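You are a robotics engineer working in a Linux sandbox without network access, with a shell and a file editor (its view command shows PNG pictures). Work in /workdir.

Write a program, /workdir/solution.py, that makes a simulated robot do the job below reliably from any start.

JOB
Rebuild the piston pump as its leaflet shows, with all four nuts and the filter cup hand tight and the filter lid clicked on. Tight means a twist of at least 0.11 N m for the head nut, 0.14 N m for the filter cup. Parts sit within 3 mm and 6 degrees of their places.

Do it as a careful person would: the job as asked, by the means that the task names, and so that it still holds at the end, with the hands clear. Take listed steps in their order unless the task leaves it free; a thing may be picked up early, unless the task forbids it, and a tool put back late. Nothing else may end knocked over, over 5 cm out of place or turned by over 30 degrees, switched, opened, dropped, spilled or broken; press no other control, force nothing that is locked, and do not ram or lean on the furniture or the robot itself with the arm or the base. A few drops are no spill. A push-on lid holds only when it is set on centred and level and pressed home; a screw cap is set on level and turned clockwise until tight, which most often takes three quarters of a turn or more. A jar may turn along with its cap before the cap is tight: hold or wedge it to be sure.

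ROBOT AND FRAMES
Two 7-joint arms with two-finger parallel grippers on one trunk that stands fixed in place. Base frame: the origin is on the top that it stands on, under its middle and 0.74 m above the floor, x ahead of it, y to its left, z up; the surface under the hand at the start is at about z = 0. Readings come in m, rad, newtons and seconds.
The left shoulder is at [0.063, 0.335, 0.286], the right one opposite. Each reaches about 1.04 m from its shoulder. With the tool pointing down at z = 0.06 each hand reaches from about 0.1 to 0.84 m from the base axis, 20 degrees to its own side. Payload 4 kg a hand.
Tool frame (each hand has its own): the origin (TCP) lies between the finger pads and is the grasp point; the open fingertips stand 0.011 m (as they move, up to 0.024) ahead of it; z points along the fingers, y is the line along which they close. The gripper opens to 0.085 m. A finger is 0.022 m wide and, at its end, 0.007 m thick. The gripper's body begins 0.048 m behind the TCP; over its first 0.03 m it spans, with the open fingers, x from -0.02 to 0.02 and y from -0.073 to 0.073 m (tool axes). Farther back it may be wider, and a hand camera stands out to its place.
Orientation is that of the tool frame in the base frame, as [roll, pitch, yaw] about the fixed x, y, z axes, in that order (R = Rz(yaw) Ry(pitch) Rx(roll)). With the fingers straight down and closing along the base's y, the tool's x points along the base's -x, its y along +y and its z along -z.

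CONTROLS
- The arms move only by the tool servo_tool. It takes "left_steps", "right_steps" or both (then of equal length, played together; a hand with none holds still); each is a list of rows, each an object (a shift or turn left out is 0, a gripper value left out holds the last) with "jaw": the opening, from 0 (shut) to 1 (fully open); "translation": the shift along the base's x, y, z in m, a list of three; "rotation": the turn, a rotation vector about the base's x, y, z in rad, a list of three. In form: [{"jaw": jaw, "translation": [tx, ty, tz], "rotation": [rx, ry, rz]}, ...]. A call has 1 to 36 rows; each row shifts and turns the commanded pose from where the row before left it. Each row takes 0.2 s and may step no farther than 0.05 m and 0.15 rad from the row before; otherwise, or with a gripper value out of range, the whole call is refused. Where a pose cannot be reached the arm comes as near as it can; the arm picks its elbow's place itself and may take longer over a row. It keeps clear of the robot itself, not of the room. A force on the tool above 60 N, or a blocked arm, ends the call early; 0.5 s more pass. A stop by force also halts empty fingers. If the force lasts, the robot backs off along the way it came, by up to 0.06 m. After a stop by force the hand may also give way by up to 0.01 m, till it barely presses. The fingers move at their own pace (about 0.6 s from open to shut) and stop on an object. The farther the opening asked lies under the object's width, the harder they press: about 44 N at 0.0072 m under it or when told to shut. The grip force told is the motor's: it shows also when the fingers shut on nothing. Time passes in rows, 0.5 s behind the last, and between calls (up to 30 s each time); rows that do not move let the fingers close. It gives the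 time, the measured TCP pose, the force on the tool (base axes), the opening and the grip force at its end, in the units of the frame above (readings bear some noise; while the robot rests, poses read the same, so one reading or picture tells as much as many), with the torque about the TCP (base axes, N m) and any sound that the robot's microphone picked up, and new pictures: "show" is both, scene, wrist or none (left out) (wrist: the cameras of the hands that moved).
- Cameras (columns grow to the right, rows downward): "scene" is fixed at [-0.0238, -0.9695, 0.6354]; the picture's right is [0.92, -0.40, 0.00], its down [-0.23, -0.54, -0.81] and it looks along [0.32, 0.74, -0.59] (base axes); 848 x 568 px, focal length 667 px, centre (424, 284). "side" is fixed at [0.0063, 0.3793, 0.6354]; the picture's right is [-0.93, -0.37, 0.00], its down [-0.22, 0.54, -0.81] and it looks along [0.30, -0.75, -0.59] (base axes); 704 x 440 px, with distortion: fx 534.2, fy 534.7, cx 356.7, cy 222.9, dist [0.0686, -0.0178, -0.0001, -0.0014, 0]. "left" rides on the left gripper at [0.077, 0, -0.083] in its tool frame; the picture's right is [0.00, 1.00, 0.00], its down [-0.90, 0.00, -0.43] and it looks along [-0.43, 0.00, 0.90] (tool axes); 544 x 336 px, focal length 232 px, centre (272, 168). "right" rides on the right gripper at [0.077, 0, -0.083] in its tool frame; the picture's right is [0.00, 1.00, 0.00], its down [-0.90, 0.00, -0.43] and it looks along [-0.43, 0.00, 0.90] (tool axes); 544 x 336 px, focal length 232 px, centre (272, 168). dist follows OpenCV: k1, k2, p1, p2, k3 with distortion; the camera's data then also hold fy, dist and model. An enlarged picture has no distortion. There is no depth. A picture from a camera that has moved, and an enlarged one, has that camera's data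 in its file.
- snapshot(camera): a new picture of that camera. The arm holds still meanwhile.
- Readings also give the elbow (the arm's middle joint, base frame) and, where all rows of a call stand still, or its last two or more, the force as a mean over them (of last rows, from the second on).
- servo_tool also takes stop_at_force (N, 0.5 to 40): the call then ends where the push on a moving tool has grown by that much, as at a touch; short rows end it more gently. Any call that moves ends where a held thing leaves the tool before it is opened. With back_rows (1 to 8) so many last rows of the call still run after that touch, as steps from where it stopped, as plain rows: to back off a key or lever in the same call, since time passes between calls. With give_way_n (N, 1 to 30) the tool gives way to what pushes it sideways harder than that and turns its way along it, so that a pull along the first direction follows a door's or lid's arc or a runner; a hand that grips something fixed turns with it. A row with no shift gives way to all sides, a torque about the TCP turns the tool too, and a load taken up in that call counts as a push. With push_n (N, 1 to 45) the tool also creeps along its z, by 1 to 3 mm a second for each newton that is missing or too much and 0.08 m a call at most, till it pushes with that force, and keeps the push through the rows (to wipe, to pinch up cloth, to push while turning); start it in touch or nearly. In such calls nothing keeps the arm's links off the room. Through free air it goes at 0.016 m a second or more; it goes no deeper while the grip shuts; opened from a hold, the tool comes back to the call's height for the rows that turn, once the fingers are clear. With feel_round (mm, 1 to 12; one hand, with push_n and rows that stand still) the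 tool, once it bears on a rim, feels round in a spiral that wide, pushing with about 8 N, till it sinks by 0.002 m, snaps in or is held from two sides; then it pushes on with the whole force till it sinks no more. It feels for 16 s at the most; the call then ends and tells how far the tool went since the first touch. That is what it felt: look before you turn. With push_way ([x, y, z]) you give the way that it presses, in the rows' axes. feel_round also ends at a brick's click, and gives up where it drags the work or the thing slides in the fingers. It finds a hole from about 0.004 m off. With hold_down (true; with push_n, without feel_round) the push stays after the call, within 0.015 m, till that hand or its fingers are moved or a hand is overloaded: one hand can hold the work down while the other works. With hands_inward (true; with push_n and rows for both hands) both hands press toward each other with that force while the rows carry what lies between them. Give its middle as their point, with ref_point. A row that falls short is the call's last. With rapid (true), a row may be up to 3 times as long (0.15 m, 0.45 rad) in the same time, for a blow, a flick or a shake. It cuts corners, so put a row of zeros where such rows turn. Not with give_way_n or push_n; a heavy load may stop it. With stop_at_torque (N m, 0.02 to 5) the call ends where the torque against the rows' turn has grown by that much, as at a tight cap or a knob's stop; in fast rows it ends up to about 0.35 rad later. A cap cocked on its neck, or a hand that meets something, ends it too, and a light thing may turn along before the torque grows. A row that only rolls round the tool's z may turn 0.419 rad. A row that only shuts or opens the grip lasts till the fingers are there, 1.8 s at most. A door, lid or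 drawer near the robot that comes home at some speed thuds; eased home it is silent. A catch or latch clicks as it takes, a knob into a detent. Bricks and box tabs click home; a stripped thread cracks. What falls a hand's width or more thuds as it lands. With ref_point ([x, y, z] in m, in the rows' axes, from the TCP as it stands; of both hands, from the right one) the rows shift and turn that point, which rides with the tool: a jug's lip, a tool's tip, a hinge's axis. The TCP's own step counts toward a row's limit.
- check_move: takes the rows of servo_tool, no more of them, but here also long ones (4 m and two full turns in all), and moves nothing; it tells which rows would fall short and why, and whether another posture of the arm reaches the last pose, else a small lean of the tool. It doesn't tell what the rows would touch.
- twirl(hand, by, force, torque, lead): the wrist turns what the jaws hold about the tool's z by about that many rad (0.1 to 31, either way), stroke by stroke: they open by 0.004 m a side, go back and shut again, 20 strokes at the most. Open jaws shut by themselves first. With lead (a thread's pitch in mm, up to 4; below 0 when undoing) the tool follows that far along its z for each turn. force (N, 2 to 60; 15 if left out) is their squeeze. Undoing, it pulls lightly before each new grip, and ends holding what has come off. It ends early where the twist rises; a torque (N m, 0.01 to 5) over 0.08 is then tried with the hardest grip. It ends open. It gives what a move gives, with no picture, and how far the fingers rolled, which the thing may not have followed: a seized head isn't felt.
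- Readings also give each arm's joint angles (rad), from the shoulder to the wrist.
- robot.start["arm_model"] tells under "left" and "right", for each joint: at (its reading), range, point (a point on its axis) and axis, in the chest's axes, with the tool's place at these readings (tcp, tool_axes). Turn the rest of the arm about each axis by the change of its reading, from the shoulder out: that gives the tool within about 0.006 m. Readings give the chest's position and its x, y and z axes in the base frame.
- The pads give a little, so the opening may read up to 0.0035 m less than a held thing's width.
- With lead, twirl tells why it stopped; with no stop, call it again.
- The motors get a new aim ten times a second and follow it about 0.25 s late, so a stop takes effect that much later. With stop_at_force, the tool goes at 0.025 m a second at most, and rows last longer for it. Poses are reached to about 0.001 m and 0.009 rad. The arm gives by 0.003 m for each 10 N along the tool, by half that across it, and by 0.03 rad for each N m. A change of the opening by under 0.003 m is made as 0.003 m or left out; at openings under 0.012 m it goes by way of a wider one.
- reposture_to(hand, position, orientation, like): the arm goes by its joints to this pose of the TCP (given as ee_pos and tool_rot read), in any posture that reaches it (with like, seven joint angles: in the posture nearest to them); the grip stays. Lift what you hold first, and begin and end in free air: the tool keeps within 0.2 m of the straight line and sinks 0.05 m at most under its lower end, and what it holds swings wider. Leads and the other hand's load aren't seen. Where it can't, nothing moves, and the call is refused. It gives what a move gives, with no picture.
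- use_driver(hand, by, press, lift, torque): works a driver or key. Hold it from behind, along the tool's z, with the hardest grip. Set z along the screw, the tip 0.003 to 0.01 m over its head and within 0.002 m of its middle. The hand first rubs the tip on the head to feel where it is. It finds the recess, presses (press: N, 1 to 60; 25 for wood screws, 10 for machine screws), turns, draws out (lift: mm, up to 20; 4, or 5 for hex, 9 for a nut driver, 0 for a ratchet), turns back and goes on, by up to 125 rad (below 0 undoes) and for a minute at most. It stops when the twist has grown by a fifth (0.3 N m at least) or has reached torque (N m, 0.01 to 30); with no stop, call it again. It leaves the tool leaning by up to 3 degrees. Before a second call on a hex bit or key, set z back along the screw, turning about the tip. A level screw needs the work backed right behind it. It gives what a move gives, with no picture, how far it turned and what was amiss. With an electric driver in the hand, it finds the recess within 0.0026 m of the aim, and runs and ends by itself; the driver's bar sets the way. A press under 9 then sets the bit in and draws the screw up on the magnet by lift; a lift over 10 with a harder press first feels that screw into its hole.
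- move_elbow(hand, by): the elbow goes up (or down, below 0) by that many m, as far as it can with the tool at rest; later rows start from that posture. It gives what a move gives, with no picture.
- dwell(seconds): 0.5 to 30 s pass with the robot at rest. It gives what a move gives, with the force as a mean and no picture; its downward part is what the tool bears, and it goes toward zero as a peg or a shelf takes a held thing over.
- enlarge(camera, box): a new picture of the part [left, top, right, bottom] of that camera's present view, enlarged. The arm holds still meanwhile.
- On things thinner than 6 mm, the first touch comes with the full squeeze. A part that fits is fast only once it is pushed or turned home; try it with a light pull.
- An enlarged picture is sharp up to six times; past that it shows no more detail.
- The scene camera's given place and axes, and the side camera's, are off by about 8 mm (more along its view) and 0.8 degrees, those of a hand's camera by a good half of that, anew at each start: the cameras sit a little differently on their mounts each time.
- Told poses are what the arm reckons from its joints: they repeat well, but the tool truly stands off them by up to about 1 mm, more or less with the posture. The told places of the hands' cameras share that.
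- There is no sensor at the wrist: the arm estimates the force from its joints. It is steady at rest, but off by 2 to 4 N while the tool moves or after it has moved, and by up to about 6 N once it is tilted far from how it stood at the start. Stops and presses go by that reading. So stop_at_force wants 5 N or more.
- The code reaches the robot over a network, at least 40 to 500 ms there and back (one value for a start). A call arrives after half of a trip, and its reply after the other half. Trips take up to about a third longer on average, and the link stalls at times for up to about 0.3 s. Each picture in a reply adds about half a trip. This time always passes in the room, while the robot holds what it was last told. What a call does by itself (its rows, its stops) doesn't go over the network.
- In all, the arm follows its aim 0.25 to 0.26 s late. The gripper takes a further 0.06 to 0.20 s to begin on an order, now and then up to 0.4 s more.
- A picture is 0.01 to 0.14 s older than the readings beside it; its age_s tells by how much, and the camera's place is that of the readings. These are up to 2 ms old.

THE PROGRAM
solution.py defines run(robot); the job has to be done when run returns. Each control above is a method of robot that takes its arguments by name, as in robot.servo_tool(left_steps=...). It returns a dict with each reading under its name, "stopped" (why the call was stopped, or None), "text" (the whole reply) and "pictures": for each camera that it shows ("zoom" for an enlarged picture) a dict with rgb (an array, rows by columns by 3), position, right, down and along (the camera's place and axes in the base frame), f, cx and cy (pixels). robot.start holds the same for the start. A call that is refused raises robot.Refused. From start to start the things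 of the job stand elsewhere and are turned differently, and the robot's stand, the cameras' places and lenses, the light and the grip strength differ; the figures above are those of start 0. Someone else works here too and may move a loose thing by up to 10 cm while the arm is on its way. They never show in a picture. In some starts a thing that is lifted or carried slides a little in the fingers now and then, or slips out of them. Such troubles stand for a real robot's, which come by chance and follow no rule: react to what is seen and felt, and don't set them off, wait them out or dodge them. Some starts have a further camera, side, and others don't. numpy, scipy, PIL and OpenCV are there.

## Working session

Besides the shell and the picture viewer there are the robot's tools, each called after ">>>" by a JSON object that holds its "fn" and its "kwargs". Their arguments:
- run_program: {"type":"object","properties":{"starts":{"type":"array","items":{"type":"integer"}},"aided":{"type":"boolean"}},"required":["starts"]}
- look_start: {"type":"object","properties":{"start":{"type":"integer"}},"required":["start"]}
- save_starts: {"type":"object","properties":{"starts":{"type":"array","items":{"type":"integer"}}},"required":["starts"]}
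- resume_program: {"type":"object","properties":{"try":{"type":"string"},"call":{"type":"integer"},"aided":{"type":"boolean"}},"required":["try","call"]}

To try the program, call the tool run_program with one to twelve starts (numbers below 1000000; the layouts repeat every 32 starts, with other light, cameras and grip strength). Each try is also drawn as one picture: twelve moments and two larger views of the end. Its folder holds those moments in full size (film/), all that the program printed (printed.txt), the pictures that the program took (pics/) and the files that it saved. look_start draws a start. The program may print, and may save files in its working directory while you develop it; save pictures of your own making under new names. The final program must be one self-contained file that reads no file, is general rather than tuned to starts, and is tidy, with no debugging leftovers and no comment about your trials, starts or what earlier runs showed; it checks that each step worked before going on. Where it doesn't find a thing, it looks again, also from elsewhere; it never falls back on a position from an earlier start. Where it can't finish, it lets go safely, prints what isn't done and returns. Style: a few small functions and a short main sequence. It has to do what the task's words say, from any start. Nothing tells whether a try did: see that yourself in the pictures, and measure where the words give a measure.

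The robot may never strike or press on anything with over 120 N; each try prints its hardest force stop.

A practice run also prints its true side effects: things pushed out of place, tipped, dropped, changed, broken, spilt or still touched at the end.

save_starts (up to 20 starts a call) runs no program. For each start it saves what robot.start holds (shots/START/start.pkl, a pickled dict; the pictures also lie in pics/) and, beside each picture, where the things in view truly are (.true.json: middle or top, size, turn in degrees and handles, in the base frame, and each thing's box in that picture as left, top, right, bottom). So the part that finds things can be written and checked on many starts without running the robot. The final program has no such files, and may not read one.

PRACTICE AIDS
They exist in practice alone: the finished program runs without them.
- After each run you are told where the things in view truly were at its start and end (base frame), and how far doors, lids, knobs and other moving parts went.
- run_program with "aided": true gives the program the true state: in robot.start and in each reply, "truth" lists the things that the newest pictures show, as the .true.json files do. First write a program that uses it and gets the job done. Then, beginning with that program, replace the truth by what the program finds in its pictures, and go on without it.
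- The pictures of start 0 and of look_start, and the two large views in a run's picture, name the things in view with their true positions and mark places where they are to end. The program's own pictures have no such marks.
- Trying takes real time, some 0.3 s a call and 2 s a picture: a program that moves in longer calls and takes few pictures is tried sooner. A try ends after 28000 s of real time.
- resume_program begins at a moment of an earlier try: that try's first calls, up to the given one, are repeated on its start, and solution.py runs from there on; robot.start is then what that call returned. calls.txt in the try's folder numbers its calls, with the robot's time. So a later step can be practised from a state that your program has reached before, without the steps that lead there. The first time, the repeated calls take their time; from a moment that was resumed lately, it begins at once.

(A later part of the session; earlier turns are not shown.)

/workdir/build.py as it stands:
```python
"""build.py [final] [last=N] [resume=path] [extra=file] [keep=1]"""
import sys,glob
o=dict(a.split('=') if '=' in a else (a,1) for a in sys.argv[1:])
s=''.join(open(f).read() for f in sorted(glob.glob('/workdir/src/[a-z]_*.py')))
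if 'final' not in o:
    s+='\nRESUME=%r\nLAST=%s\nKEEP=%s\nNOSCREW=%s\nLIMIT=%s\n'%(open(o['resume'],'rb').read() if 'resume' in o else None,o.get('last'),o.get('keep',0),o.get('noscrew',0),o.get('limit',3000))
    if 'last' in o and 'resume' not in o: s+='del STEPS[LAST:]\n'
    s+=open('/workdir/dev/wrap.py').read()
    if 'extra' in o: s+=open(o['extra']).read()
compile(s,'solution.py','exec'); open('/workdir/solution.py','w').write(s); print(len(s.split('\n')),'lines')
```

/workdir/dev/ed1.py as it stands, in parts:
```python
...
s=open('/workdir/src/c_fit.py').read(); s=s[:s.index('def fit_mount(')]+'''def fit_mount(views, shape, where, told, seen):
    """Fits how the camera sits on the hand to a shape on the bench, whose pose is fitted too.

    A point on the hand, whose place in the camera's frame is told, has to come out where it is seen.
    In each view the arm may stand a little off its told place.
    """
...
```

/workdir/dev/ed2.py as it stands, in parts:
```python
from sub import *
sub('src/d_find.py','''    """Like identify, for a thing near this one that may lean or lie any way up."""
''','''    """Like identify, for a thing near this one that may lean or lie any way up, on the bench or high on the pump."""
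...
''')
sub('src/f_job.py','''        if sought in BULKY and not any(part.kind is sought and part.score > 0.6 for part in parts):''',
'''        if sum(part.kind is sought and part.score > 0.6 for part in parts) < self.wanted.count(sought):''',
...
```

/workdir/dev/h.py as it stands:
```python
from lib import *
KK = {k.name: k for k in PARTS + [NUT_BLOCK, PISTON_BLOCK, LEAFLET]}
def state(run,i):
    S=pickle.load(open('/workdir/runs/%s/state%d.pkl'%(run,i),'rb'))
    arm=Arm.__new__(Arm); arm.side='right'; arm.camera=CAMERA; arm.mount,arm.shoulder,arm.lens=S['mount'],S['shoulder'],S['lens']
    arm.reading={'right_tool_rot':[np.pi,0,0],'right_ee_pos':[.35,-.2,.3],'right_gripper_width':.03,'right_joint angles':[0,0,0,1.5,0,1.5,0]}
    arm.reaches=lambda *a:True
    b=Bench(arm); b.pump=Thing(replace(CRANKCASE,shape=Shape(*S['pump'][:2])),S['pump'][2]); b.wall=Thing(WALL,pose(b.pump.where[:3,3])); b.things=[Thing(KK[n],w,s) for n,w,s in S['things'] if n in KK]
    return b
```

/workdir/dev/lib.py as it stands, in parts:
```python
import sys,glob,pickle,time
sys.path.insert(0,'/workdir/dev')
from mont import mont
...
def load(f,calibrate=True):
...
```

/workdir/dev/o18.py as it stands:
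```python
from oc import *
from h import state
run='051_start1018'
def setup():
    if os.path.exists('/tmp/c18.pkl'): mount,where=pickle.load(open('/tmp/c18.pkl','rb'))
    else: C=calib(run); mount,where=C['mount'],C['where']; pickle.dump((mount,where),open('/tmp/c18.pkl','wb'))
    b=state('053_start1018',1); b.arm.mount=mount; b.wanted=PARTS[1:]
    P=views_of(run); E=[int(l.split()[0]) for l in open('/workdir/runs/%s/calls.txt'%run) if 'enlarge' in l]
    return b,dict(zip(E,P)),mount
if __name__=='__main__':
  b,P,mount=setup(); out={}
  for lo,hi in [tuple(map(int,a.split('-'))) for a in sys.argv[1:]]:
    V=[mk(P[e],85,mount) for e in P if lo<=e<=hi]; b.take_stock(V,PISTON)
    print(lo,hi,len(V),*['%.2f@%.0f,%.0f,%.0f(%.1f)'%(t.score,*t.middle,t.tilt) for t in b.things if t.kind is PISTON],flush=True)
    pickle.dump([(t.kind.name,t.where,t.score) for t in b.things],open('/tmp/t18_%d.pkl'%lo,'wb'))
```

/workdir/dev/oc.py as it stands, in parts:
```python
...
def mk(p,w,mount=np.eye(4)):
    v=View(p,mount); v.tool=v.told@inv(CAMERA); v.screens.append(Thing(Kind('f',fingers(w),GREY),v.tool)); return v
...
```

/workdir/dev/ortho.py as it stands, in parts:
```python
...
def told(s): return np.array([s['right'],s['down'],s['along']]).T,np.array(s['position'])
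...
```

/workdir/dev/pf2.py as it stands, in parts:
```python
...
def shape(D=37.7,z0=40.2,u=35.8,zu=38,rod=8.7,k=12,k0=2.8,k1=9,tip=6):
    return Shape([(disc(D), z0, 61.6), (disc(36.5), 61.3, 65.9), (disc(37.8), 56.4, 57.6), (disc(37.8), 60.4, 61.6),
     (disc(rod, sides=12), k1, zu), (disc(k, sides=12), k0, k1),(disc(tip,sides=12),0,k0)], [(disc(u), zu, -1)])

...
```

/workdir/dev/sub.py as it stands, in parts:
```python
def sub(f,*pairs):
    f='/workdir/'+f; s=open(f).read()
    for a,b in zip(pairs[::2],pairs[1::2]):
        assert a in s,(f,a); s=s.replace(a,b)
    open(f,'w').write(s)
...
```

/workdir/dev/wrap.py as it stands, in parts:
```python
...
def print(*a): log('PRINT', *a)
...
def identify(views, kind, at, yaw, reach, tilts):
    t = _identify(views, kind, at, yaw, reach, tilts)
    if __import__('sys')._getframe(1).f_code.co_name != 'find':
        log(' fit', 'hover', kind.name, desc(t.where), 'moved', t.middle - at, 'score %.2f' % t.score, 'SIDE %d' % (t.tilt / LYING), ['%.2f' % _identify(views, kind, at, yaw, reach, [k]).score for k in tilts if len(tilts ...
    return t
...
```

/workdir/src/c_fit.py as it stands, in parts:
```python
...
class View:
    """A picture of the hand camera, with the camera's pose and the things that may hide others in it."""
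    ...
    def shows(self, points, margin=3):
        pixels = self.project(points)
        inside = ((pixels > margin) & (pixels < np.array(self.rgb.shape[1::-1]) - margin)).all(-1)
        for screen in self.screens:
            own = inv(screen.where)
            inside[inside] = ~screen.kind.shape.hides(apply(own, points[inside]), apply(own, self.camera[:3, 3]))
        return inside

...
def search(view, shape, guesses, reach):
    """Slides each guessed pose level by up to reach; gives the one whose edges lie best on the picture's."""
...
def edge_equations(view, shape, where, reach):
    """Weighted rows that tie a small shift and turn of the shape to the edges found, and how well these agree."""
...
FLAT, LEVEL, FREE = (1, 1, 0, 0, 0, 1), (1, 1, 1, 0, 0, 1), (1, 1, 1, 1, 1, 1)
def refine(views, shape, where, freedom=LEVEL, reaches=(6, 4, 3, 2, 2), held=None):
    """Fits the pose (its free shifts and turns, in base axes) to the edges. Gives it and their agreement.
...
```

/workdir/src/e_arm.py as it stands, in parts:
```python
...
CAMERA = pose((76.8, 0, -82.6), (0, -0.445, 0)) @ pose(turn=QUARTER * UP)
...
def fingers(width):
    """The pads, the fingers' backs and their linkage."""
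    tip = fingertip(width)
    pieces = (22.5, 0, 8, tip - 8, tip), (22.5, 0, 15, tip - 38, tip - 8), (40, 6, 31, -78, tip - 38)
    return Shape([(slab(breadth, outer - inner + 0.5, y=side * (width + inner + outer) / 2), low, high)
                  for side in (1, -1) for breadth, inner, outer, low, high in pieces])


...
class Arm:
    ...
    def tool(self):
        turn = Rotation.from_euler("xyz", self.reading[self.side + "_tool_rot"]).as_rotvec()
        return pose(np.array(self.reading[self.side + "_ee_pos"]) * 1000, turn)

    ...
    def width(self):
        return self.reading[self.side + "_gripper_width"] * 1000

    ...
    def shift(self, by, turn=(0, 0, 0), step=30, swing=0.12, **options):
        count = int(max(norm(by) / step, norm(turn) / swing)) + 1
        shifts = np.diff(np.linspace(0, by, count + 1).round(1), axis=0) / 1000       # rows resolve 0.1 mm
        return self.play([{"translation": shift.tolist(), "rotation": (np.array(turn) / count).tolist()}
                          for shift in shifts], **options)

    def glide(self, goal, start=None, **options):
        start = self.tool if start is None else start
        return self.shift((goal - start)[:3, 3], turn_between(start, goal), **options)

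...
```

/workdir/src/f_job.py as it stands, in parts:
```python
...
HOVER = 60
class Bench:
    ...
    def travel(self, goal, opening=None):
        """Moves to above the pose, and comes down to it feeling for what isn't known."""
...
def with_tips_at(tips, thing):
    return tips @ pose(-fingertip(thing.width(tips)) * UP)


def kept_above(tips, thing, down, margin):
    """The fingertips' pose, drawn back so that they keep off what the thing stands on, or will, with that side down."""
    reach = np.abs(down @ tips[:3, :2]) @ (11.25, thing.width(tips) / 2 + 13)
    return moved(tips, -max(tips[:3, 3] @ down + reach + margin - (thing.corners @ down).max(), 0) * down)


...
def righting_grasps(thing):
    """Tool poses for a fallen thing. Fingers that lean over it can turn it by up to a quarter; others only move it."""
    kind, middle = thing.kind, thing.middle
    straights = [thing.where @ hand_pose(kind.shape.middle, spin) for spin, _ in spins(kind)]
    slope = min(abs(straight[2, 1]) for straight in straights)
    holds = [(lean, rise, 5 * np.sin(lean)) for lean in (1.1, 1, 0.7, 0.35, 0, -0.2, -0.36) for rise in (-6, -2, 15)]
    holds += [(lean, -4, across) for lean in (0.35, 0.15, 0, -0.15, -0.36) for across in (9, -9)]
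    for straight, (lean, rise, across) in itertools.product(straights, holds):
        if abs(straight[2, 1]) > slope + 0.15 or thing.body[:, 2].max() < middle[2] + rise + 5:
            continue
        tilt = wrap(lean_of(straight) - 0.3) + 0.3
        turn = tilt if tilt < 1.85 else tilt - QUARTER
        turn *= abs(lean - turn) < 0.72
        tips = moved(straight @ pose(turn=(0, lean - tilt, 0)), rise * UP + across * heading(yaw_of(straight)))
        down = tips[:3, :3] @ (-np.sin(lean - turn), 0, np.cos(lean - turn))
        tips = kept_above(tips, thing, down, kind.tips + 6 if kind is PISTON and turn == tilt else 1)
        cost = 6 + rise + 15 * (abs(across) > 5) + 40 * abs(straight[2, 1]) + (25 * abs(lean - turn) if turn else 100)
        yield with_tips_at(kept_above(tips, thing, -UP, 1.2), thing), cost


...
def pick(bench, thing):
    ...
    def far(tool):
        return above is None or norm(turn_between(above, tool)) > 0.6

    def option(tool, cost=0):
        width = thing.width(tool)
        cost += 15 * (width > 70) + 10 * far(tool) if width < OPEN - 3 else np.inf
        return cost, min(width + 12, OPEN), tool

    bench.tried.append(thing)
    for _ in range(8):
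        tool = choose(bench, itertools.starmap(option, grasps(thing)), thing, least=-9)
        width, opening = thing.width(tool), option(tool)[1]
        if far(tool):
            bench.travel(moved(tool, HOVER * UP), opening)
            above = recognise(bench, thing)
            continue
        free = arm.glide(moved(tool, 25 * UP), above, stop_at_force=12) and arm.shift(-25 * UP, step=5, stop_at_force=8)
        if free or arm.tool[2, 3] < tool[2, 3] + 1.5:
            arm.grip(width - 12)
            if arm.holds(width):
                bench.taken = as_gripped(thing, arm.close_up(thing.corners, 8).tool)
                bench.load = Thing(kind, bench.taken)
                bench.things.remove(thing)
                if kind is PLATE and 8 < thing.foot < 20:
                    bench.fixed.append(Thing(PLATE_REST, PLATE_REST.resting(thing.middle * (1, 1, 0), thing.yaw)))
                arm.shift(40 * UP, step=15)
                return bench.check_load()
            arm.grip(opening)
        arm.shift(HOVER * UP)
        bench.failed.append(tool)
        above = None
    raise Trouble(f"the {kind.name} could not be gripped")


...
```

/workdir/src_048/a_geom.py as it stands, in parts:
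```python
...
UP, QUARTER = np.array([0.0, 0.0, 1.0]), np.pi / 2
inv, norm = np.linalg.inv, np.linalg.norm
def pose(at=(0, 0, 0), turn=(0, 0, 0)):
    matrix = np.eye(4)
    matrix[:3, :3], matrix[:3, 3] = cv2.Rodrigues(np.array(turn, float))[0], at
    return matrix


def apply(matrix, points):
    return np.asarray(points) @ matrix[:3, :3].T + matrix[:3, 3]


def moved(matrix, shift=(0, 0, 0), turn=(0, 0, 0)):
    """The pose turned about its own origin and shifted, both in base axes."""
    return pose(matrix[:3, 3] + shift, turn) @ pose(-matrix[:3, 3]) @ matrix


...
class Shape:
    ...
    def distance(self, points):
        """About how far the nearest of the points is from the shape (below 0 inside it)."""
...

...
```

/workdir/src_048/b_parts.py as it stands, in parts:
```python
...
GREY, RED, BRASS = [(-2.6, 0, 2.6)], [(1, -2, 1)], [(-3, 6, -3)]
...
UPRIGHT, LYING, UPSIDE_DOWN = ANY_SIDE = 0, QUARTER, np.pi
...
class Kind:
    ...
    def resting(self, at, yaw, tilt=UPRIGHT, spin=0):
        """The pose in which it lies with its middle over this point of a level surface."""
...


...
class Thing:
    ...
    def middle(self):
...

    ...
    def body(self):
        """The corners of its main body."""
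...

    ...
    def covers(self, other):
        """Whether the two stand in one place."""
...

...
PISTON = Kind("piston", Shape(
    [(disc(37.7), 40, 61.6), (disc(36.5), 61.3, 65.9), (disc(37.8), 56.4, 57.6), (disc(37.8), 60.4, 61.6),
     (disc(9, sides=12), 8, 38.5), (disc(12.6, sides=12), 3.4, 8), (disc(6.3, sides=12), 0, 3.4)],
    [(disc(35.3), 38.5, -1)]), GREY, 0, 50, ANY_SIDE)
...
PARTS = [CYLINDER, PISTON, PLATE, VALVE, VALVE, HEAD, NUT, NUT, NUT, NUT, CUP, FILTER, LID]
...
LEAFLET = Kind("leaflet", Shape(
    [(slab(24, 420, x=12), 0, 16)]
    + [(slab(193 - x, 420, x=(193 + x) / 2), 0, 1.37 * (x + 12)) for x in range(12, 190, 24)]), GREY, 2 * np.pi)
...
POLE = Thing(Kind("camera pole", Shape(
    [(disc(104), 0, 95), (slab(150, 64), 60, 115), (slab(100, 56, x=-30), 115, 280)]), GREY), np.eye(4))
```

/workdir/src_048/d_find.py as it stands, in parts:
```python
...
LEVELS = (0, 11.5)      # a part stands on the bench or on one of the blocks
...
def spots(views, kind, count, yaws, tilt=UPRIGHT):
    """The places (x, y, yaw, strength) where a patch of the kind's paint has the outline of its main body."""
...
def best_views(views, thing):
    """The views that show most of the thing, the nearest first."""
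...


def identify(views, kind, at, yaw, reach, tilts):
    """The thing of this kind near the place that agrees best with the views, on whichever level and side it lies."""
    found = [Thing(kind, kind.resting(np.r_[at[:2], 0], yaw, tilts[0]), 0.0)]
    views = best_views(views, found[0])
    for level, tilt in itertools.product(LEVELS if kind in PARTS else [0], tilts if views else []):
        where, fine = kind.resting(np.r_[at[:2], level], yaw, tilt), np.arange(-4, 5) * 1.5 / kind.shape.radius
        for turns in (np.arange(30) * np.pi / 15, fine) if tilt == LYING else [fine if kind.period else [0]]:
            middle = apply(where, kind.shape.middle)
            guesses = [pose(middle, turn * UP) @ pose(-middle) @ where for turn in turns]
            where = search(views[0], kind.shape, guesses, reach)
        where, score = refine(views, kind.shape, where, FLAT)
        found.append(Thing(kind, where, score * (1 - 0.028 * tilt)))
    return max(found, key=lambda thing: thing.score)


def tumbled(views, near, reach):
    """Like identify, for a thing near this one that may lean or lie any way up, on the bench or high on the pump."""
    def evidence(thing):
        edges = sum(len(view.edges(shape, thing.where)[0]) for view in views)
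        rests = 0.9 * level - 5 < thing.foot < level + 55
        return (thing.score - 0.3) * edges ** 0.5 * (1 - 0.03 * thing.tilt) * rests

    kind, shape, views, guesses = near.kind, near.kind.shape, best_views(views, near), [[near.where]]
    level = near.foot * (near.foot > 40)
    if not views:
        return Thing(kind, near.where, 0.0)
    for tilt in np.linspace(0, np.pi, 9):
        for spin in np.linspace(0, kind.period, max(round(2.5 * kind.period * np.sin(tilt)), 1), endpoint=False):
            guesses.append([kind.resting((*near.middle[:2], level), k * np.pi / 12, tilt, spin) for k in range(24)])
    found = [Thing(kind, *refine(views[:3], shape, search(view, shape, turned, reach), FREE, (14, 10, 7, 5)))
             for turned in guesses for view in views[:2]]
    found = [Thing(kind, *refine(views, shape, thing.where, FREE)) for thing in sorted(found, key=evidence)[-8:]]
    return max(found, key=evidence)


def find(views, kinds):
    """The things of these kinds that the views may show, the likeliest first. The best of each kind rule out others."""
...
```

View /tmp/m.jpg

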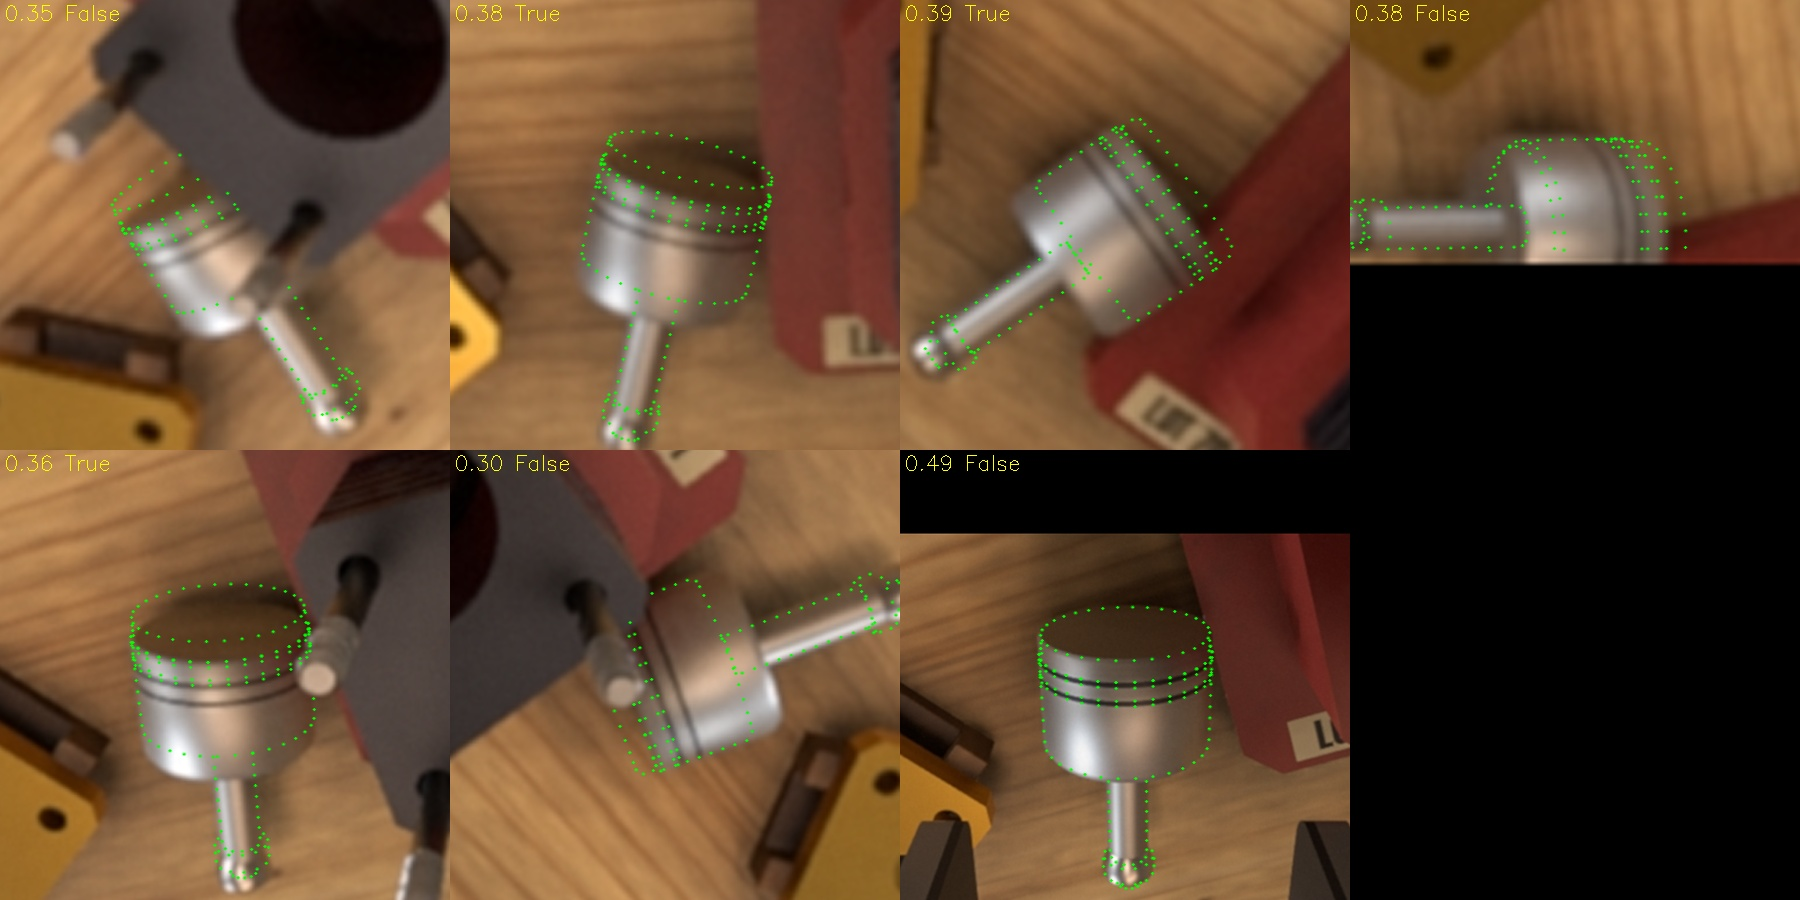

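```bash
cd /workdir && cat > /tmp/e.py <<'EOF'
import sys; sys.path.insert(0,'/workdir/dev')
from sub import sub
sub('src/d_find.py',
'''        where, score = refine(views, kind.shape, where, FLAT)
        found.append(Thing(kind, where, score * (1 - 0.028 * tilt)))
''','''        for slide in (0, -4, 4) if kind is PISTON and tilt == LYING else [0]:        # its two grooves look alike
            fitted, score = refine(views, kind.shape, where @ pose(slide * UP), FLAT)
            found.append(Thing(kind, fitted, score * (1 - 0.028 * tilt)))
''')
sub('src/f_job.py',
'''    """Tool poses for a fallen thing. Fingers that lean over it can turn it by up to a quarter; others only move it."""
''','''    """Tool poses for a fallen thing. Fingers that lean over it can turn it by up to a quarter; others only move it.

    A round one that lies close beside something tall can also be taken with the hand tipped away from that.
    """
''',
'''        if abs(straight[2, 1]) > slope + 0.15 or thing.body[:, 2].max() < middle[2] + rise + 5:
            continue
''','''        tipped = abs(straight[2, 1]) - slope
        if tipped > (0.15 if kind.period else 0.52) or thing.body[:, 2].max() < middle[2] + rise + 5:
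            continue
''',
'''        yield with_tips_at(kept_above(tips, thing, -UP, 1.2), thing), cost
''','''        yield with_tips_at(kept_above(tips, thing, -UP, 1.2), thing), cost + 50 * (tipped > 0.15)
''',
'''        width, opening = thing.width(tool), option(tool)[1]
        if far(tool):
            bench.travel(moved(tool, HOVER * UP), opening)
''','''        width, opening, up = thing.width(tool), option(tool)[1], UP - tool[2, 1] * tool[:3, 1]
        if far(tool):
            bench.travel(moved(tool, HOVER * up), opening)
''',
'''arm.glide(moved(tool, 25 * UP), above, stop_at_force=12) and arm.shift(-25 * UP, step=5, stop_at_force=8)''',
'''arm.glide(moved(tool, 25 * up), above, stop_at_force=12) and arm.shift(-25 * up, step=5, stop_at_force=8)''',
'''                arm.shift(40 * UP, step=15)
''','''                arm.shift(40 * up, step=15)
''',
'''        arm.shift(HOVER * UP)
        bench.failed.append(tool)''','''        arm.shift(HOVER * up)
        bench.failed.append(tool)''')
EOF
python /tmp/e.py; awk 'length>120' src/*.py; cd dev; (python o18.py 77-107 113-144 150-181 > /tmp/a.txt; cat /tmp/a.txt) & python o18.py 183-218 220-254 256-290 ; wait; python o18b.py | tail -17
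```

```text
183 218 14 0.38@223,173,19(1.6) 0.36@309,-317,19(1.6) 0.32@82,-457,51(0.0) 0.32@268,165,51(0.0) 0.30@384,267,51(0.0) 0.29@313,176,62(0.0) 0.29@291,191,30(1.6) 0.27@259,169,15(3.1) 0.25@377,-398,30(1.6)
220 254 14 0.38@309,-317,19(1.6) 0.31@371,275,62(0.0) 0.29@245,178,51(0.0) 0.28@378,-393,51(0.0) 0.26@682,218,30(1.6)
256 290 14 0.36@309,-317,19(1.6) 0.32@570,-788,62(0.0) 0.28@273,309,51(0.0) 0.28@522,152,51(0.0) 0.27@378,-393,51(0.0)
77 107 14 0.32@278,172,51(0.0) 0.28@82,-455,51(0.0) 0.28@285,281,51(0.0) 0.26@515,-825,51(0.0)
113 144 14 0.39@714,190,30(1.6) 0.38@309,-317,19(1.6) 0.31@372,279,51(0.0) 0.27@378,-393,51(0.0)
150 181 14 0.37@309,-317,19(1.6) 0.32@573,-791,51(0.0) 0.28@273,310,51(0.0) 0.28@522,152,51(0.0) 0.27@378,-393,51(0.0) 0.26@380,345,62(0.0) 0.26@522,270,51(0.0)
hover 0.4696217067410173 0.5492986033779033 [ 309.25 -317.23   18.9 ] [ 0.86 -0.34  2.06] [ 0.96 -0.29  0.  ]
240
[[ 174.   -16.7   -0.2  315.7 -307.7   38.1    6.1    1.9    6.5]
 [ 170.   -16.7   -0.2  315.7 -307.7   38.1    6.1    1.9    6.5]
 [ 174.   -16.7   -0.4  318.2 -308.9   38.7   10.9    1.9    5.4]
 [ 170.   -16.7   -0.4  318.2 -308.9   38.7   10.9    1.9    5.4]
 [ 187.   -16.7   -0.4  311.2 -306.9   38.7   10.9    1.9    4.8]
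 [ 187.   163.3    0.1  324.3 -310.2   37.8    9.7    1.9    4. ]
 [ 187.   -16.7   -0.1  324.3 -310.2   37.8    4.6    1.9    4. ]
 [ 174.   163.3   -0.   312.5 -306.5   36.5    3.4    2.     3.9]
 [ 187.   163.3   -0.   321.1 -309.1   36.5    3.7    2.     3.9]
 [ 170.   163.3   -0.   312.5 -306.5   36.5    3.4    2.     3.9]
 [ 170.   -16.7   -0.   312.5 -306.5   36.5    2.5    2.     3.9]
 [ 187.   -16.7   -0.   321.1 -309.1   36.5    0.5    2.     3.9]
 [ 174.   -16.7   -0.   312.5 -306.5   36.5    2.5    2.     3.9]
 [ 187.   -16.7   -0.4  328.5 -312.    38.7   10.9    1.9    2.2]]
[('valve plate', array([ 289., -231.,   16.]), np.float64(0.71)), ('head nut', array([ 215., -365.,    8.]), np.float64(0.69)), ('piston', array([ 309., -317.,   19.]), np.float64(0.38))]
```

```bash
cd /workdir && python - <<'EOF'
import pickle
S=pickle.load(open('runs/053_start1018/state1.pkl','rb')); S['things']=pickle.load(open('/tmp/t18_113.pkl','rb')); S['mount']=pickle.load(open('/tmp/c18.pkl','rb'))[0]; S['surveys']=3
pickle.dump(S,open('/tmp/s18.pkl','wb'))
EOF
python build.py resume=/tmp/s18.pkl last=2 limit=900
```

```text
1526 lines
```

>>> {"fn": "resume_program", "kwargs": {"try": "051_start1018", "call": 144, "aided": true}}

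```text
start 1018: the program ran to its end; ended at 538 s after 102 calls; force stops 0; side effects: none; picture: runs/058_start1018/film.png
truly, at the start (base frame, m): finned cylinder middle [0.15, -0.207, 0.022], turned 43.0 degrees; piston middle [0.411, -0.286, 0.033], turned 119.0 degrees; valve plate middle [0.29, -0.231, 0.016], turned -54.0 degrees; disc valve middle [0.343, -0.526, 0.008], turned -66.0 degrees; disc valve middle [0.409, -0.633, 0.008], turned -159.0 degrees; cylinder head middle [0.112, -0.425, 0.018], turned 178.0 degrees; pleated filter middle [0.106, -0.632, 0.013], turned -127.0 degrees; head nut middle [0.456, -0.385, 0.008], turned 46.0 degrees; head nut middle [0.216, -0.365, 0.008], turned 45.0 degrees; head nut middle [0.365, -0.739, 0.008], turned 0.0 degrees; head nut middle [0.195, -0.439, 0.008], turned -96.0 degrees; filter cup middle [0.428, -0.573, 0.015], turned -176.0 degrees; filter lid middle [0.561, -0.693, 0.009], turned 2.0 degrees; pegged nut block middle [0.255, -0.595, 0.009], turned -90.0 degrees; spring bolt middle [0.298, -0.046, 0.018], turned -90.0 degrees; spring bolt middle [0.298, -0.002, 0.018], turned -90.0 degrees
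truly, at the end (base frame, m): finned cylinder middle [0.33, -0.404, 0.072], turned -90.0 degrees; piston middle [0.331, -0.404, 0.057], turned -168.0 degrees; valve plate middle [0.29, -0.231, 0.016], turned -54.0 degrees; disc valve middle [0.343, -0.526, 0.008], turned -66.0 degrees; disc valve middle [0.409, -0.633, 0.008], turned -159.0 degrees; cylinder head middle [0.112, -0.425, 0.018], turned 178.0 degrees; pleated filter middle [0.106, -0.632, 0.013], turned -127.0 degrees; head nut middle [0.456, -0.385, 0.008], turned 46.0 degrees; head nut middle [0.216, -0.365, 0.008], turned 45.0 degrees; head nut middle [0.365, -0.739, 0.008], turned 0.0 degrees; head nut middle [0.195, -0.439, 0.008], turned -96.0 degrees; filter cup middle [0.428, -0.573, 0.015], turned -176.0 degrees; filter lid middle [0.561, -0.693, 0.009], turned 2.0 degrees; pump crankcase middle [0.338, -0.405, 0.067], turned -90.0 degrees; short plate rest middle [0.29, -0.231, 0.006], turned -54.0 degrees; pegged nut block middle [0.255, -0.595, 0.009], turned -90.0 degrees
truly, parts that move: light switch rocker turns from -7 (shut) to 7 (open) degrees: 7 at the start, 7 to 7 on the way, 7 at the end
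```

```bash
cd /workdir && grep -vE "measure_load|check" runs/058_start1018/log.txt | sed 's/|q.*el [0-9.]* |//; s/  */ /g; s/{.stop_at_force.: /sf/' | cut -c1-150 | head -64
```

```text
 #1 315.2 dwell 0 {'seconds': 0.5} [ 330. -404.4 249.7] F [0.2, 0.4, -1.4] Mz -0.01 w 85.3 0.0 
STEP 1 piston call 1 real 138
 #3 320.2 servo 15 [ 319.9 -281.6 161.4] F [2.4, -0.7, 0.8] Mz 0.06 w 49.1 0.1 
 #4 324.2 servo 2 sf14} [ 320.5 -282. 81.5] F [0.4, -0.4, 0.6] Mz 0.16 w 49.1 0.0 
 fit hover piston [ 260.74 -302.35 18.9 ] yaw 73.0 tilt [ 54.8 -16.74] moved [-0.14 -0. 0. ] score 0.53 SIDE 1 ['0.11', '0.53', '0.13']
 fit 1 recognise [ 261.63 -302.51 20.53] yaw 73.3 tilt [ 54.87 -16.5 ] score 0.62 TRUE piston [ 293. -312. 19.] z [-8. 45.]
 #7 328.7 servo 5 sf12} [ 316.6 -296.6 55.8] F [0.4, 1.1, -0.2] Mz -0.09 w 49.1 0.1 
 #8 330.6 servo 5 sf8} [ 313.2 -307. 37. ] F [1.1, 3.0, 0.8] Mz -0.02 w 49.1 0.2 
 #9 332.2 servo 2 [ 313.2 -306.9 37.4] F [0.6, 2.7, 1.5] Mz -0.02 w 37.7 26.2 
 #11 334.4 servo 3 [ 318.7 -290. 67.2] F [-0.6, 0.6, -1.2] Mz -0.06 w 37.7 26.2 
 #15 339.8 servo 5 [ 318.9 -289.8 67.2] F [-0.2, 0.2, -0.9] Mz 0.02 w 37.7 27.1 
 #16 343.0 servo 17 [ 433.4 -207.9 190.6] F [-0.5, 0.3, 0.0] Mz 0.06 w 25.2 0.0 heard: thud stopped in row 13 (right hand): the held thing left the to
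PRINT Trouble: the piston left the fingers.
SURVEY
 #17 344.8 servo 5 [ 433.1 -207.6 400.3] F [0.2, 0.6, -0.6] Mz 0.1 w 25.2 0.0 
 #18 346.5 servo 2 [ 433.1 -207.7 399.9] F [0.0, 0.5, -0.3] Mz 0.12 w 85.3 0.1 
 #19 350.1 servo 13 [ 20.1 -63.1 400.2] F [1.7, 1.6, 1.1] Mz -0.01 w 85.3 0.1 
 #21 352.7 servo 5 [210.1 -69.6 400.6] F [1.3, 1.4, 1.0] Mz -0.01 w 85.3 0.1 
 #23 356.1 servo 6 [198.2 129.5 399.9] F [0.1, -0.6, -0.1] Mz 0.07 w 85.3 0.0 
 #25 359.7 servo 7 [397.7 19.2 400.1] F [-0.1, -0.5, -0.9] Mz -0.02 w 85.3 0.2 
 #27 362.8 servo 7 [ 498.1 -180.1 399.2] F [0.3, 2.1, -0.9] Mz -0.06 w 85.3 0.0 
 #29 365.0 servo 4 [ 336.7 -212.3 400.8] F [1.1, 0.1, 0.8] Mz -0.02 w 85.3 0.1 
 #31 368.2 servo 5 [ 352. -405. 399.3] F [-0.1, 1.2, 0.9] Mz 0.06 w 85.3 0.1 
 #33 371.2 servo 4 [ 512.1 -422.6 400.2] F [-1.4, 1.2, -0.2] Mz -0.07 w 85.3 0.1 
 #35 374.6 servo 6 [ 414.8 -638.5 400.7] F [-0.9, 0.5, 0.7] Mz -0.07 w 85.3 0.0 
 #37 377.2 servo 5 [ 246.8 -565.5 400.3] F [0.3, -1.0, -0.8] Mz 0.14 w 85.3 0.1 
 #39 379.6 servo 5 [ 65.9 -619.5 399.5] F [1.1, -0.2, 0.4] Mz 0.04 w 85.3 0.0 
 #42 393.9 servo 29 [ 433.3 -208.7 251. ] F [0.7, -1.3, 0.1] Mz -0.1 w 85.3 0.1 
 #45 398.9 servo 15 [ 433.2 -208.6 204.7] F [0.9, 1.0, 2.0] Mz 0.05 w 85.3 0.2 
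 #48 404.1 servo 16 [ 433.9 -208.3 250.3] F [-0.1, 0.0, -1.1] Mz -0.04 w 85.3 0.0 
 fit tumbled piston [ 333.99 -405.3 105.72] tilt 2.76 foot 84.9 score 0.29
 told [ 0. -0. 0.]
 mount [-1.89 2.23 4.23] [-4.26 -0.79 -1.19] pump [ 329.45 -404.05 -0. ] yaw -89.8 tilt [0. 0.]
 found piston 0.43@415,-223,19(1.6)
 found valve plate 0.68@289,-231,16
 found disc valve 0.58@343,-525,7 0.57@408,-633,7
 found cylinder head 0.62@111,-424,11
 found head nut 0.72@194,-439,8 0.68@365,-738,8 0.65@215,-365,8 0.61@455,-384,8 0.54@297,42,19 0.51@297,86,19 0.47@20,-297,19 0.44@297,-1,19
 found filter cup 0.54@428,-573,15 0.51@589,-773,36(1.6) 0.42@382,377,25(1.6)
 found pleated filter 0.71@106,-631,13
 found filter lid 0.78@560,-693,7
 found nut block 0.60@255,-594,6
 found piston block 0.61@394,-142,16
 found leaflet 1.00@652,-412,71
 #51 439.5 servo 18 [ 413.8 -222.6 161.5] F [-1.0, 0.7, 1.8] Mz 0.06 w 49.9 0.1 
 #52 443.0 servo 2 sf14} [ 415.2 -223.5 95.1] F [-0.4, 0.8, 0.1] Mz 0.08 w 49.9 0.1 
 fit hover piston [ 376.57 -256.9 18.9 ] yaw 131.2 tilt [43.13 37.72] moved [-0.2 -0.23 0. ] score 0.44 SIDE 1 ['0.09', '0.44', '0.12']
 fit 19 recognise [ 377.23 -256.23 20.74] yaw 131.1 tilt [43.16 37.68] score 0.50 TRUE piston [ 403. -235. 19.] z [-1. 39.]
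 #55 448.1 servo 2 sf12} [ 415.6 -223.8 60.4] F [-0.4, 0.7, 1.8] Mz 0.1 w 49.9 0.1 
 #56 450.1 servo 6 sf8} [ 415.9 -224.2 35.8] F [-0.1, -0.3, 1.6] Mz 0.1 w 49.9 0.1 
 #57 451.8 servo 2 [ 415.8 -224.1 35.6] F [-0.1, 0.0, 1.0] Mz 0.05 w 37.7 26.9 
 #59 453.8 servo 3 [ 416.2 -223.5 75.7] F [-0.4, 0.5, -2.0] Mz -0.06 w 37.7 26.5 
 #63 459.8 servo 10 [ 489.8 -144. 185.4] F [0.1, -0.6, -0.9] Mz 0.01 w 37.7 26.6 
 #64 465.7 servo 3 sf14} [ 489. -144.3 60.7] F [0.0, 0.3, 0.7] Mz 0.04 w 37.7 27.5 
 #66 470.8 servo 15 sf9} [ 489.4 -144.4 35.6] F [-1.8, -1.3, 8.2] Mz 0.19 w 37.7 27.0 
 #67 472.7 servo 2 [ 489.3 -144.5 35.6] F [0.1, -0.3, 1.8] Mz 0.16 w 46.3 0.0 
 #68 475.7 servo 7 [ 488.5 -143.5 91.3] F [0.6, 0.3, -0.1] Mz -0.03 w 46.3 0.0 
 #70 484.5 servo 33 [ 489.9 -115.2 172.9] F [-0.6, 3.4, 0.0] Mz -0.02 w 50.4 0.1 
 #71 488.9 servo 2 sf14} [ 488.5 -114.1 84.8] F [0.3, 2.8, 1.6] Mz -0.25 w 50.4 0.0 
 fit hover piston [ 493. -194.79 18.9 ] yaw -179.9 tilt [-0.1 57.3] moved [ 3.44 0.45 -0.25] score 0.45 SIDE 1 ['0.10', '0.45', '0.12']
 fit 54 recognise [ 493.01 -194.41 19.92] yaw -179.9 tilt [-0.1 57.3] score 0.47 TRUE piston [ 494. -162. 19.] z [-4. 41.]
 #74 494.1 servo 2 sf12} [ 493.9 -114. 50.1] F [-0.2, 3.3, 1.8] Mz -0.08 w 50.4 0.1 
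 #75 496.1 servo 6 sf8} [ 493.9 -113.6 24.8] F [0.9, 2.8, 1.6] Mz -0.28 w 50.4 0.0 
 #76 497.8 servo 2 [ 493.9 -113.4 25.1] F [0.9, 3.0, 2.2] Mz -0.28 w 36.9 26.4 
```

```bash
cd /workdir/dev && cat > o18c.py <<'EOF'
from o18 import *
b,P,mount=setup()
V=[mk(P[e],85,mount) for e in P if 77<=e<=107]
for v in V: v.screens+=[b.pump]
S=spots(V,PISTON,13,np.zeros(1),LYING); print(S[:6])
x,y,yaw,st=min(S,key=lambda s:norm(s[:2]-(309,-317)))
t=identify(V,PISTON,(x,y),yaw,12,[LYING]); print(x,y,st,t.score,t.middle,t.where[:3,2])
t0=Thing(PISTON,PISTON.resting((x,y,0),yaw,LYING)); print([round(float(v.shows(t0.corners).mean()),2) for v in V],[V.index(v) for v in best_views(V,t0)])
tr=Thing(PISTON,PISTON.resting((309.2,-317.2,0),np.radians(73),LYING)); print(tr.where[:3,2],[round(float(v.shows(tr.corners).mean()),2) for v in V],[round(float(edge_equations(v,PISTON.shape,tr.where,2)[3]),2) for v in V])
EOF
python o18c.py
```

```text
[[ 308.   -310.      0.      0.66]
 [ 428.   -572.      0.      0.66]
 [  88.   -436.      0.      0.56]
 [ 526.   -842.      0.      0.54]
 [ 136.   -418.      0.      0.51]
 [ 368.    286.      0.      0.49]]
308.0 -310.0 0.6606916785240173 0.23608763912276706 [ 311.28 -319.81   30.4 ] [ 0.94 -0.34  0.  ]
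[0.18, 1.0, 0.0, 0.0, 0.0, 1.0, 1.0, 0.0, 0.0, 0.27, 0.0, 0.97, 1.0, 1.0] [13, 11, 12, 5, 6, 1]
[ 0.96 -0.29  0.  ] [0.0, 1.0, 0.0, 0.0, 0.0, 1.0, 0.95, 0.0, 0.0, 0.14, 0.0, 1.0, 0.82, 0.88] [0.0, 0.42, 0.0, 0.0, 0.0, 0.44, 0.42, 0.0, 0.0, 0.33, 0.0, 0.51, 0.52, 0.48]
```

```bash
cd /workdir && cat > /tmp/e.py <<'EOF'
import re
s=open('/workdir/src/d_find.py').read()
a=s.index('def identify('); b=s.index('def tumbled(')
s=s[:a]+'''def line_on(view, kind, where, reach, lying):
    """Slides and turns the resting thing until its edges lie on the picture's."""
    fine = np.arange(-4, 5) * 1.5 / kind.shape.radius
    for turns in (np.arange(30) * np.pi / 15, fine) if lying else [fine if kind.period else [0]]:
        middle = apply(where, kind.shape.middle)
        where = search(view, kind.shape, [pose(middle, turn * UP) @ pose(-middle) @ where for turn in turns], reach)
    return where


def identify(views, kind, at, yaw, reach, tilts):
    """The thing of this kind near the place that agrees best with the views, on whichever level and side it lies."""
    found = [Thing(kind, kind.resting(np.r_[at[:2], 0], yaw, tilts[0]), 0.0)]
    views = best_views(views, found[0])
    for level, tilt in itertools.product(LEVELS if kind in PARTS else [0], tilts):
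        tricky = kind is PISTON and tilt == LYING        # it mirrors what is round it, and its two grooves look alike
        for view in views[:3 if tricky else 1]:
            where = line_on(view, kind, kind.resting(np.r_[at[:2], level], yaw, tilt), reach, tilt == LYING)
            for slide in (0, -4, 4) if tricky else [0]:
                fitted, score = refine(views, kind.shape, where @ pose(slide * UP), FLAT)
                found.append(Thing(kind, fitted, score * (1 - 0.028 * tilt)))
    return max(found, key=lambda thing: thing.score)


'''+s[b:]
open('/workdir/src/d_find.py','w').write(s)
EOF
python /tmp/e.py; awk 'length>120' src/*.py; cd dev; time ((python o18.py 77-107 113-144 150-181 > /tmp/a.txt; cat /tmp/a.txt) & python o18.py 183-218 220-254 256-290 ; wait); ls ../runs/04[147]_*/survey[23].pkl | head -30 | cut -d/ -f3- | tr '\n' ' '; grep -l "piston left" ../runs/0[34]*/log.txt | cut -d/ -f3 | tr '\n' ' '
```

```text
183 218 14 0.38@223,173,19(1.6) 0.37@309,-317,19(1.6) 0.32@82,-457,51(0.0) 0.32@268,165,51(0.0) 0.30@384,267,51(0.0) 0.29@313,176,62(0.0) 0.29@291,191,30(1.6) 0.27@259,169,15(3.1) 0.26@379,-398,30(1.6)
220 254 14 0.38@309,-317,19(1.6) 0.31@371,275,62(0.0) 0.29@245,178,51(0.0) 0.28@378,-393,51(0.0) 0.27@381,-405,19(1.6) 0.26@682,218,30(1.6)
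256 290 14 0.36@309,-317,19(1.6) 0.32@570,-788,62(0.0) 0.28@273,309,51(0.0) 0.28@522,152,51(0.0) 0.27@378,-393,51(0.0)
77 107 14 0.38@309,-317,19(1.6) 0.32@278,172,51(0.0) 0.28@82,-455,51(0.0) 0.28@285,281,51(0.0) 0.26@515,-825,51(0.0)
113 144 14 0.39@714,190,30(1.6) 0.38@309,-317,19(1.6) 0.31@372,279,51(0.0) 0.27@378,-393,51(0.0) 0.25@379,-404,30(1.6)
150 181 14 0.37@309,-317,19(1.6) 0.32@573,-791,51(0.0) 0.28@273,310,51(0.0) 0.28@522,152,51(0.0) 0.27@378,-393,51(0.0) 0.26@380,345,62(0.0) 0.26@522,270,51(0.0)
041_start128/survey2.pkl 041_start130/survey2.pkl 041_start130/survey3.pkl 041_start133/survey2.pkl 041_start133/survey3.pkl 041_start136/survey2.pkl 041_start142/survey2.pkl 041_start142/survey3.pkl 041_start155/survey2.pkl 044_start176/survey2.pkl 044_start177/survey2.pkl 044_start177/survey3.pkl 044_start178/survey2.pkl 044_start179/survey2.pkl 044_start179/survey3.pkl 044_start180/survey2.pkl 044_start183/survey2.pkl 044_start183/survey3.pkl 044_start184/survey2.pkl 044_start185/survey2.pkl 047_start201/survey2.pkl 047_start201/survey3.pkl 047_start202/survey2.pkl 047_start202/survey3.pkl 047_start203/survey2.pkl 047_start204/survey2.pkl 047_start205/survey2.pkl 047_start205/survey3.pkl 036_start119 041_start130 044_start179 
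real	2m35.782s
user	5m4.054s
sys	0m1.186s
```

```bash
cd /workdir/dev && cat > ps2.py <<'EOF'
from h import *
for f in sys.argv[1:]:
    run=f.split('/')[-2]; b=state(run,0); D=pickle.load(open(f,'rb'))
    V=[View(s,D['mount']) for s in D['shots']][:-1]
    for v in V: v.screens+=[Thing(Kind('f',fingers(85),GREY),v.told@inv(CAMERA)),b.pump,POLE]+[t for t in b.things if t.kind is LEAFLET]
    others=[t for t in b.things if t.kind is not PISTON and t.kind in PARTS and t.score>0.55]
    F=[t for t in find(V,[PISTON]) if b.pump.distance([t.middle])>0 and not any(o.covers(t) for o in others)]
    rank=lambda t:t.score-max(norm(t.middle[:2]-b.pump.middle[:2])-335,0)/600
    F.sort(key=lambda t:-rank(t)); print(run[-3:],*['%.2f(%.1f)'%(rank(t),t.tilt) for t in F[:2]],end=' | ',flush=True)
EOF
time (ls ../runs/04[147]_*/survey1.pkl | xargs -P2 -n18 python ps2.py)
```

```text
180 0.78(0.0) 0.27(1.6) | 128 0.49(0.0) 0.27(1.6) | 182 0.50(0.0) 0.29(1.6) | 129 0.74(0.0) 0.28(1.6) | 183 0.63(0.0) 0.26(1.6) | 130 0.59(0.0) | 184 0.43(0.0) 0.25(0.0) | 131 0.59(0.0) 0.33(0.0) | 185 0.56(0.0) 0.28(1.6) | 133 0.38(0.0) 0.27(1.6) | 186 0.54(0.0) 0.32(1.6) | 134 0.53(0.0) 0.06(1.6) | 187 0.81(0.0) 0.29(1.6) | 135 0.57(0.0) 0.31(1.6) | 188 0.44(0.0) 0.27(1.6) | 136 0.49(0.0) 0.17(0.0) | 190 0.67(0.0) 0.26(1.6) | 142 0.85(0.0) 0.30(1.6) | 149 0.66(0.0) 0.26(1.6) | 191 0.46(0.0) 0.36(1.6) | 155 0.83(0.0) 0.34(0.0) | 196 0.49(0.0) 0.26(1.6) | 157 0.58(0.0) 0.29(0.0) | 201 0.72(0.0) 0.35(3.1) | 174 0.86(0.0) 0.33(0.0) | 202 0.59(0.0) 0.31(1.6) | 175 0.81(0.0) 0.26(1.6) | 203 0.57(0.0) 0.31(1.6) | 176 0.52(0.0) 0.25(1.6) | 204 0.52(0.0) 0.28(1.6) | 177 0.84(0.0) 0.25(1.6) | 205 0.55(0.0) 0.11(0.0) | 178 0.48(0.0) 0.33(1.6) | 211 0.56(0.0) 0.29(1.6) | 179 0.50(0.0) 0.11(0.0) | 213 0.65(0.0) 0.30(1.6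) | 
real	4m29.176s
user	8m38.691s
sys	0m0.634s
```

```bash
cd /workdir && python build.py limit=3600
```

```text
1533 lines
```

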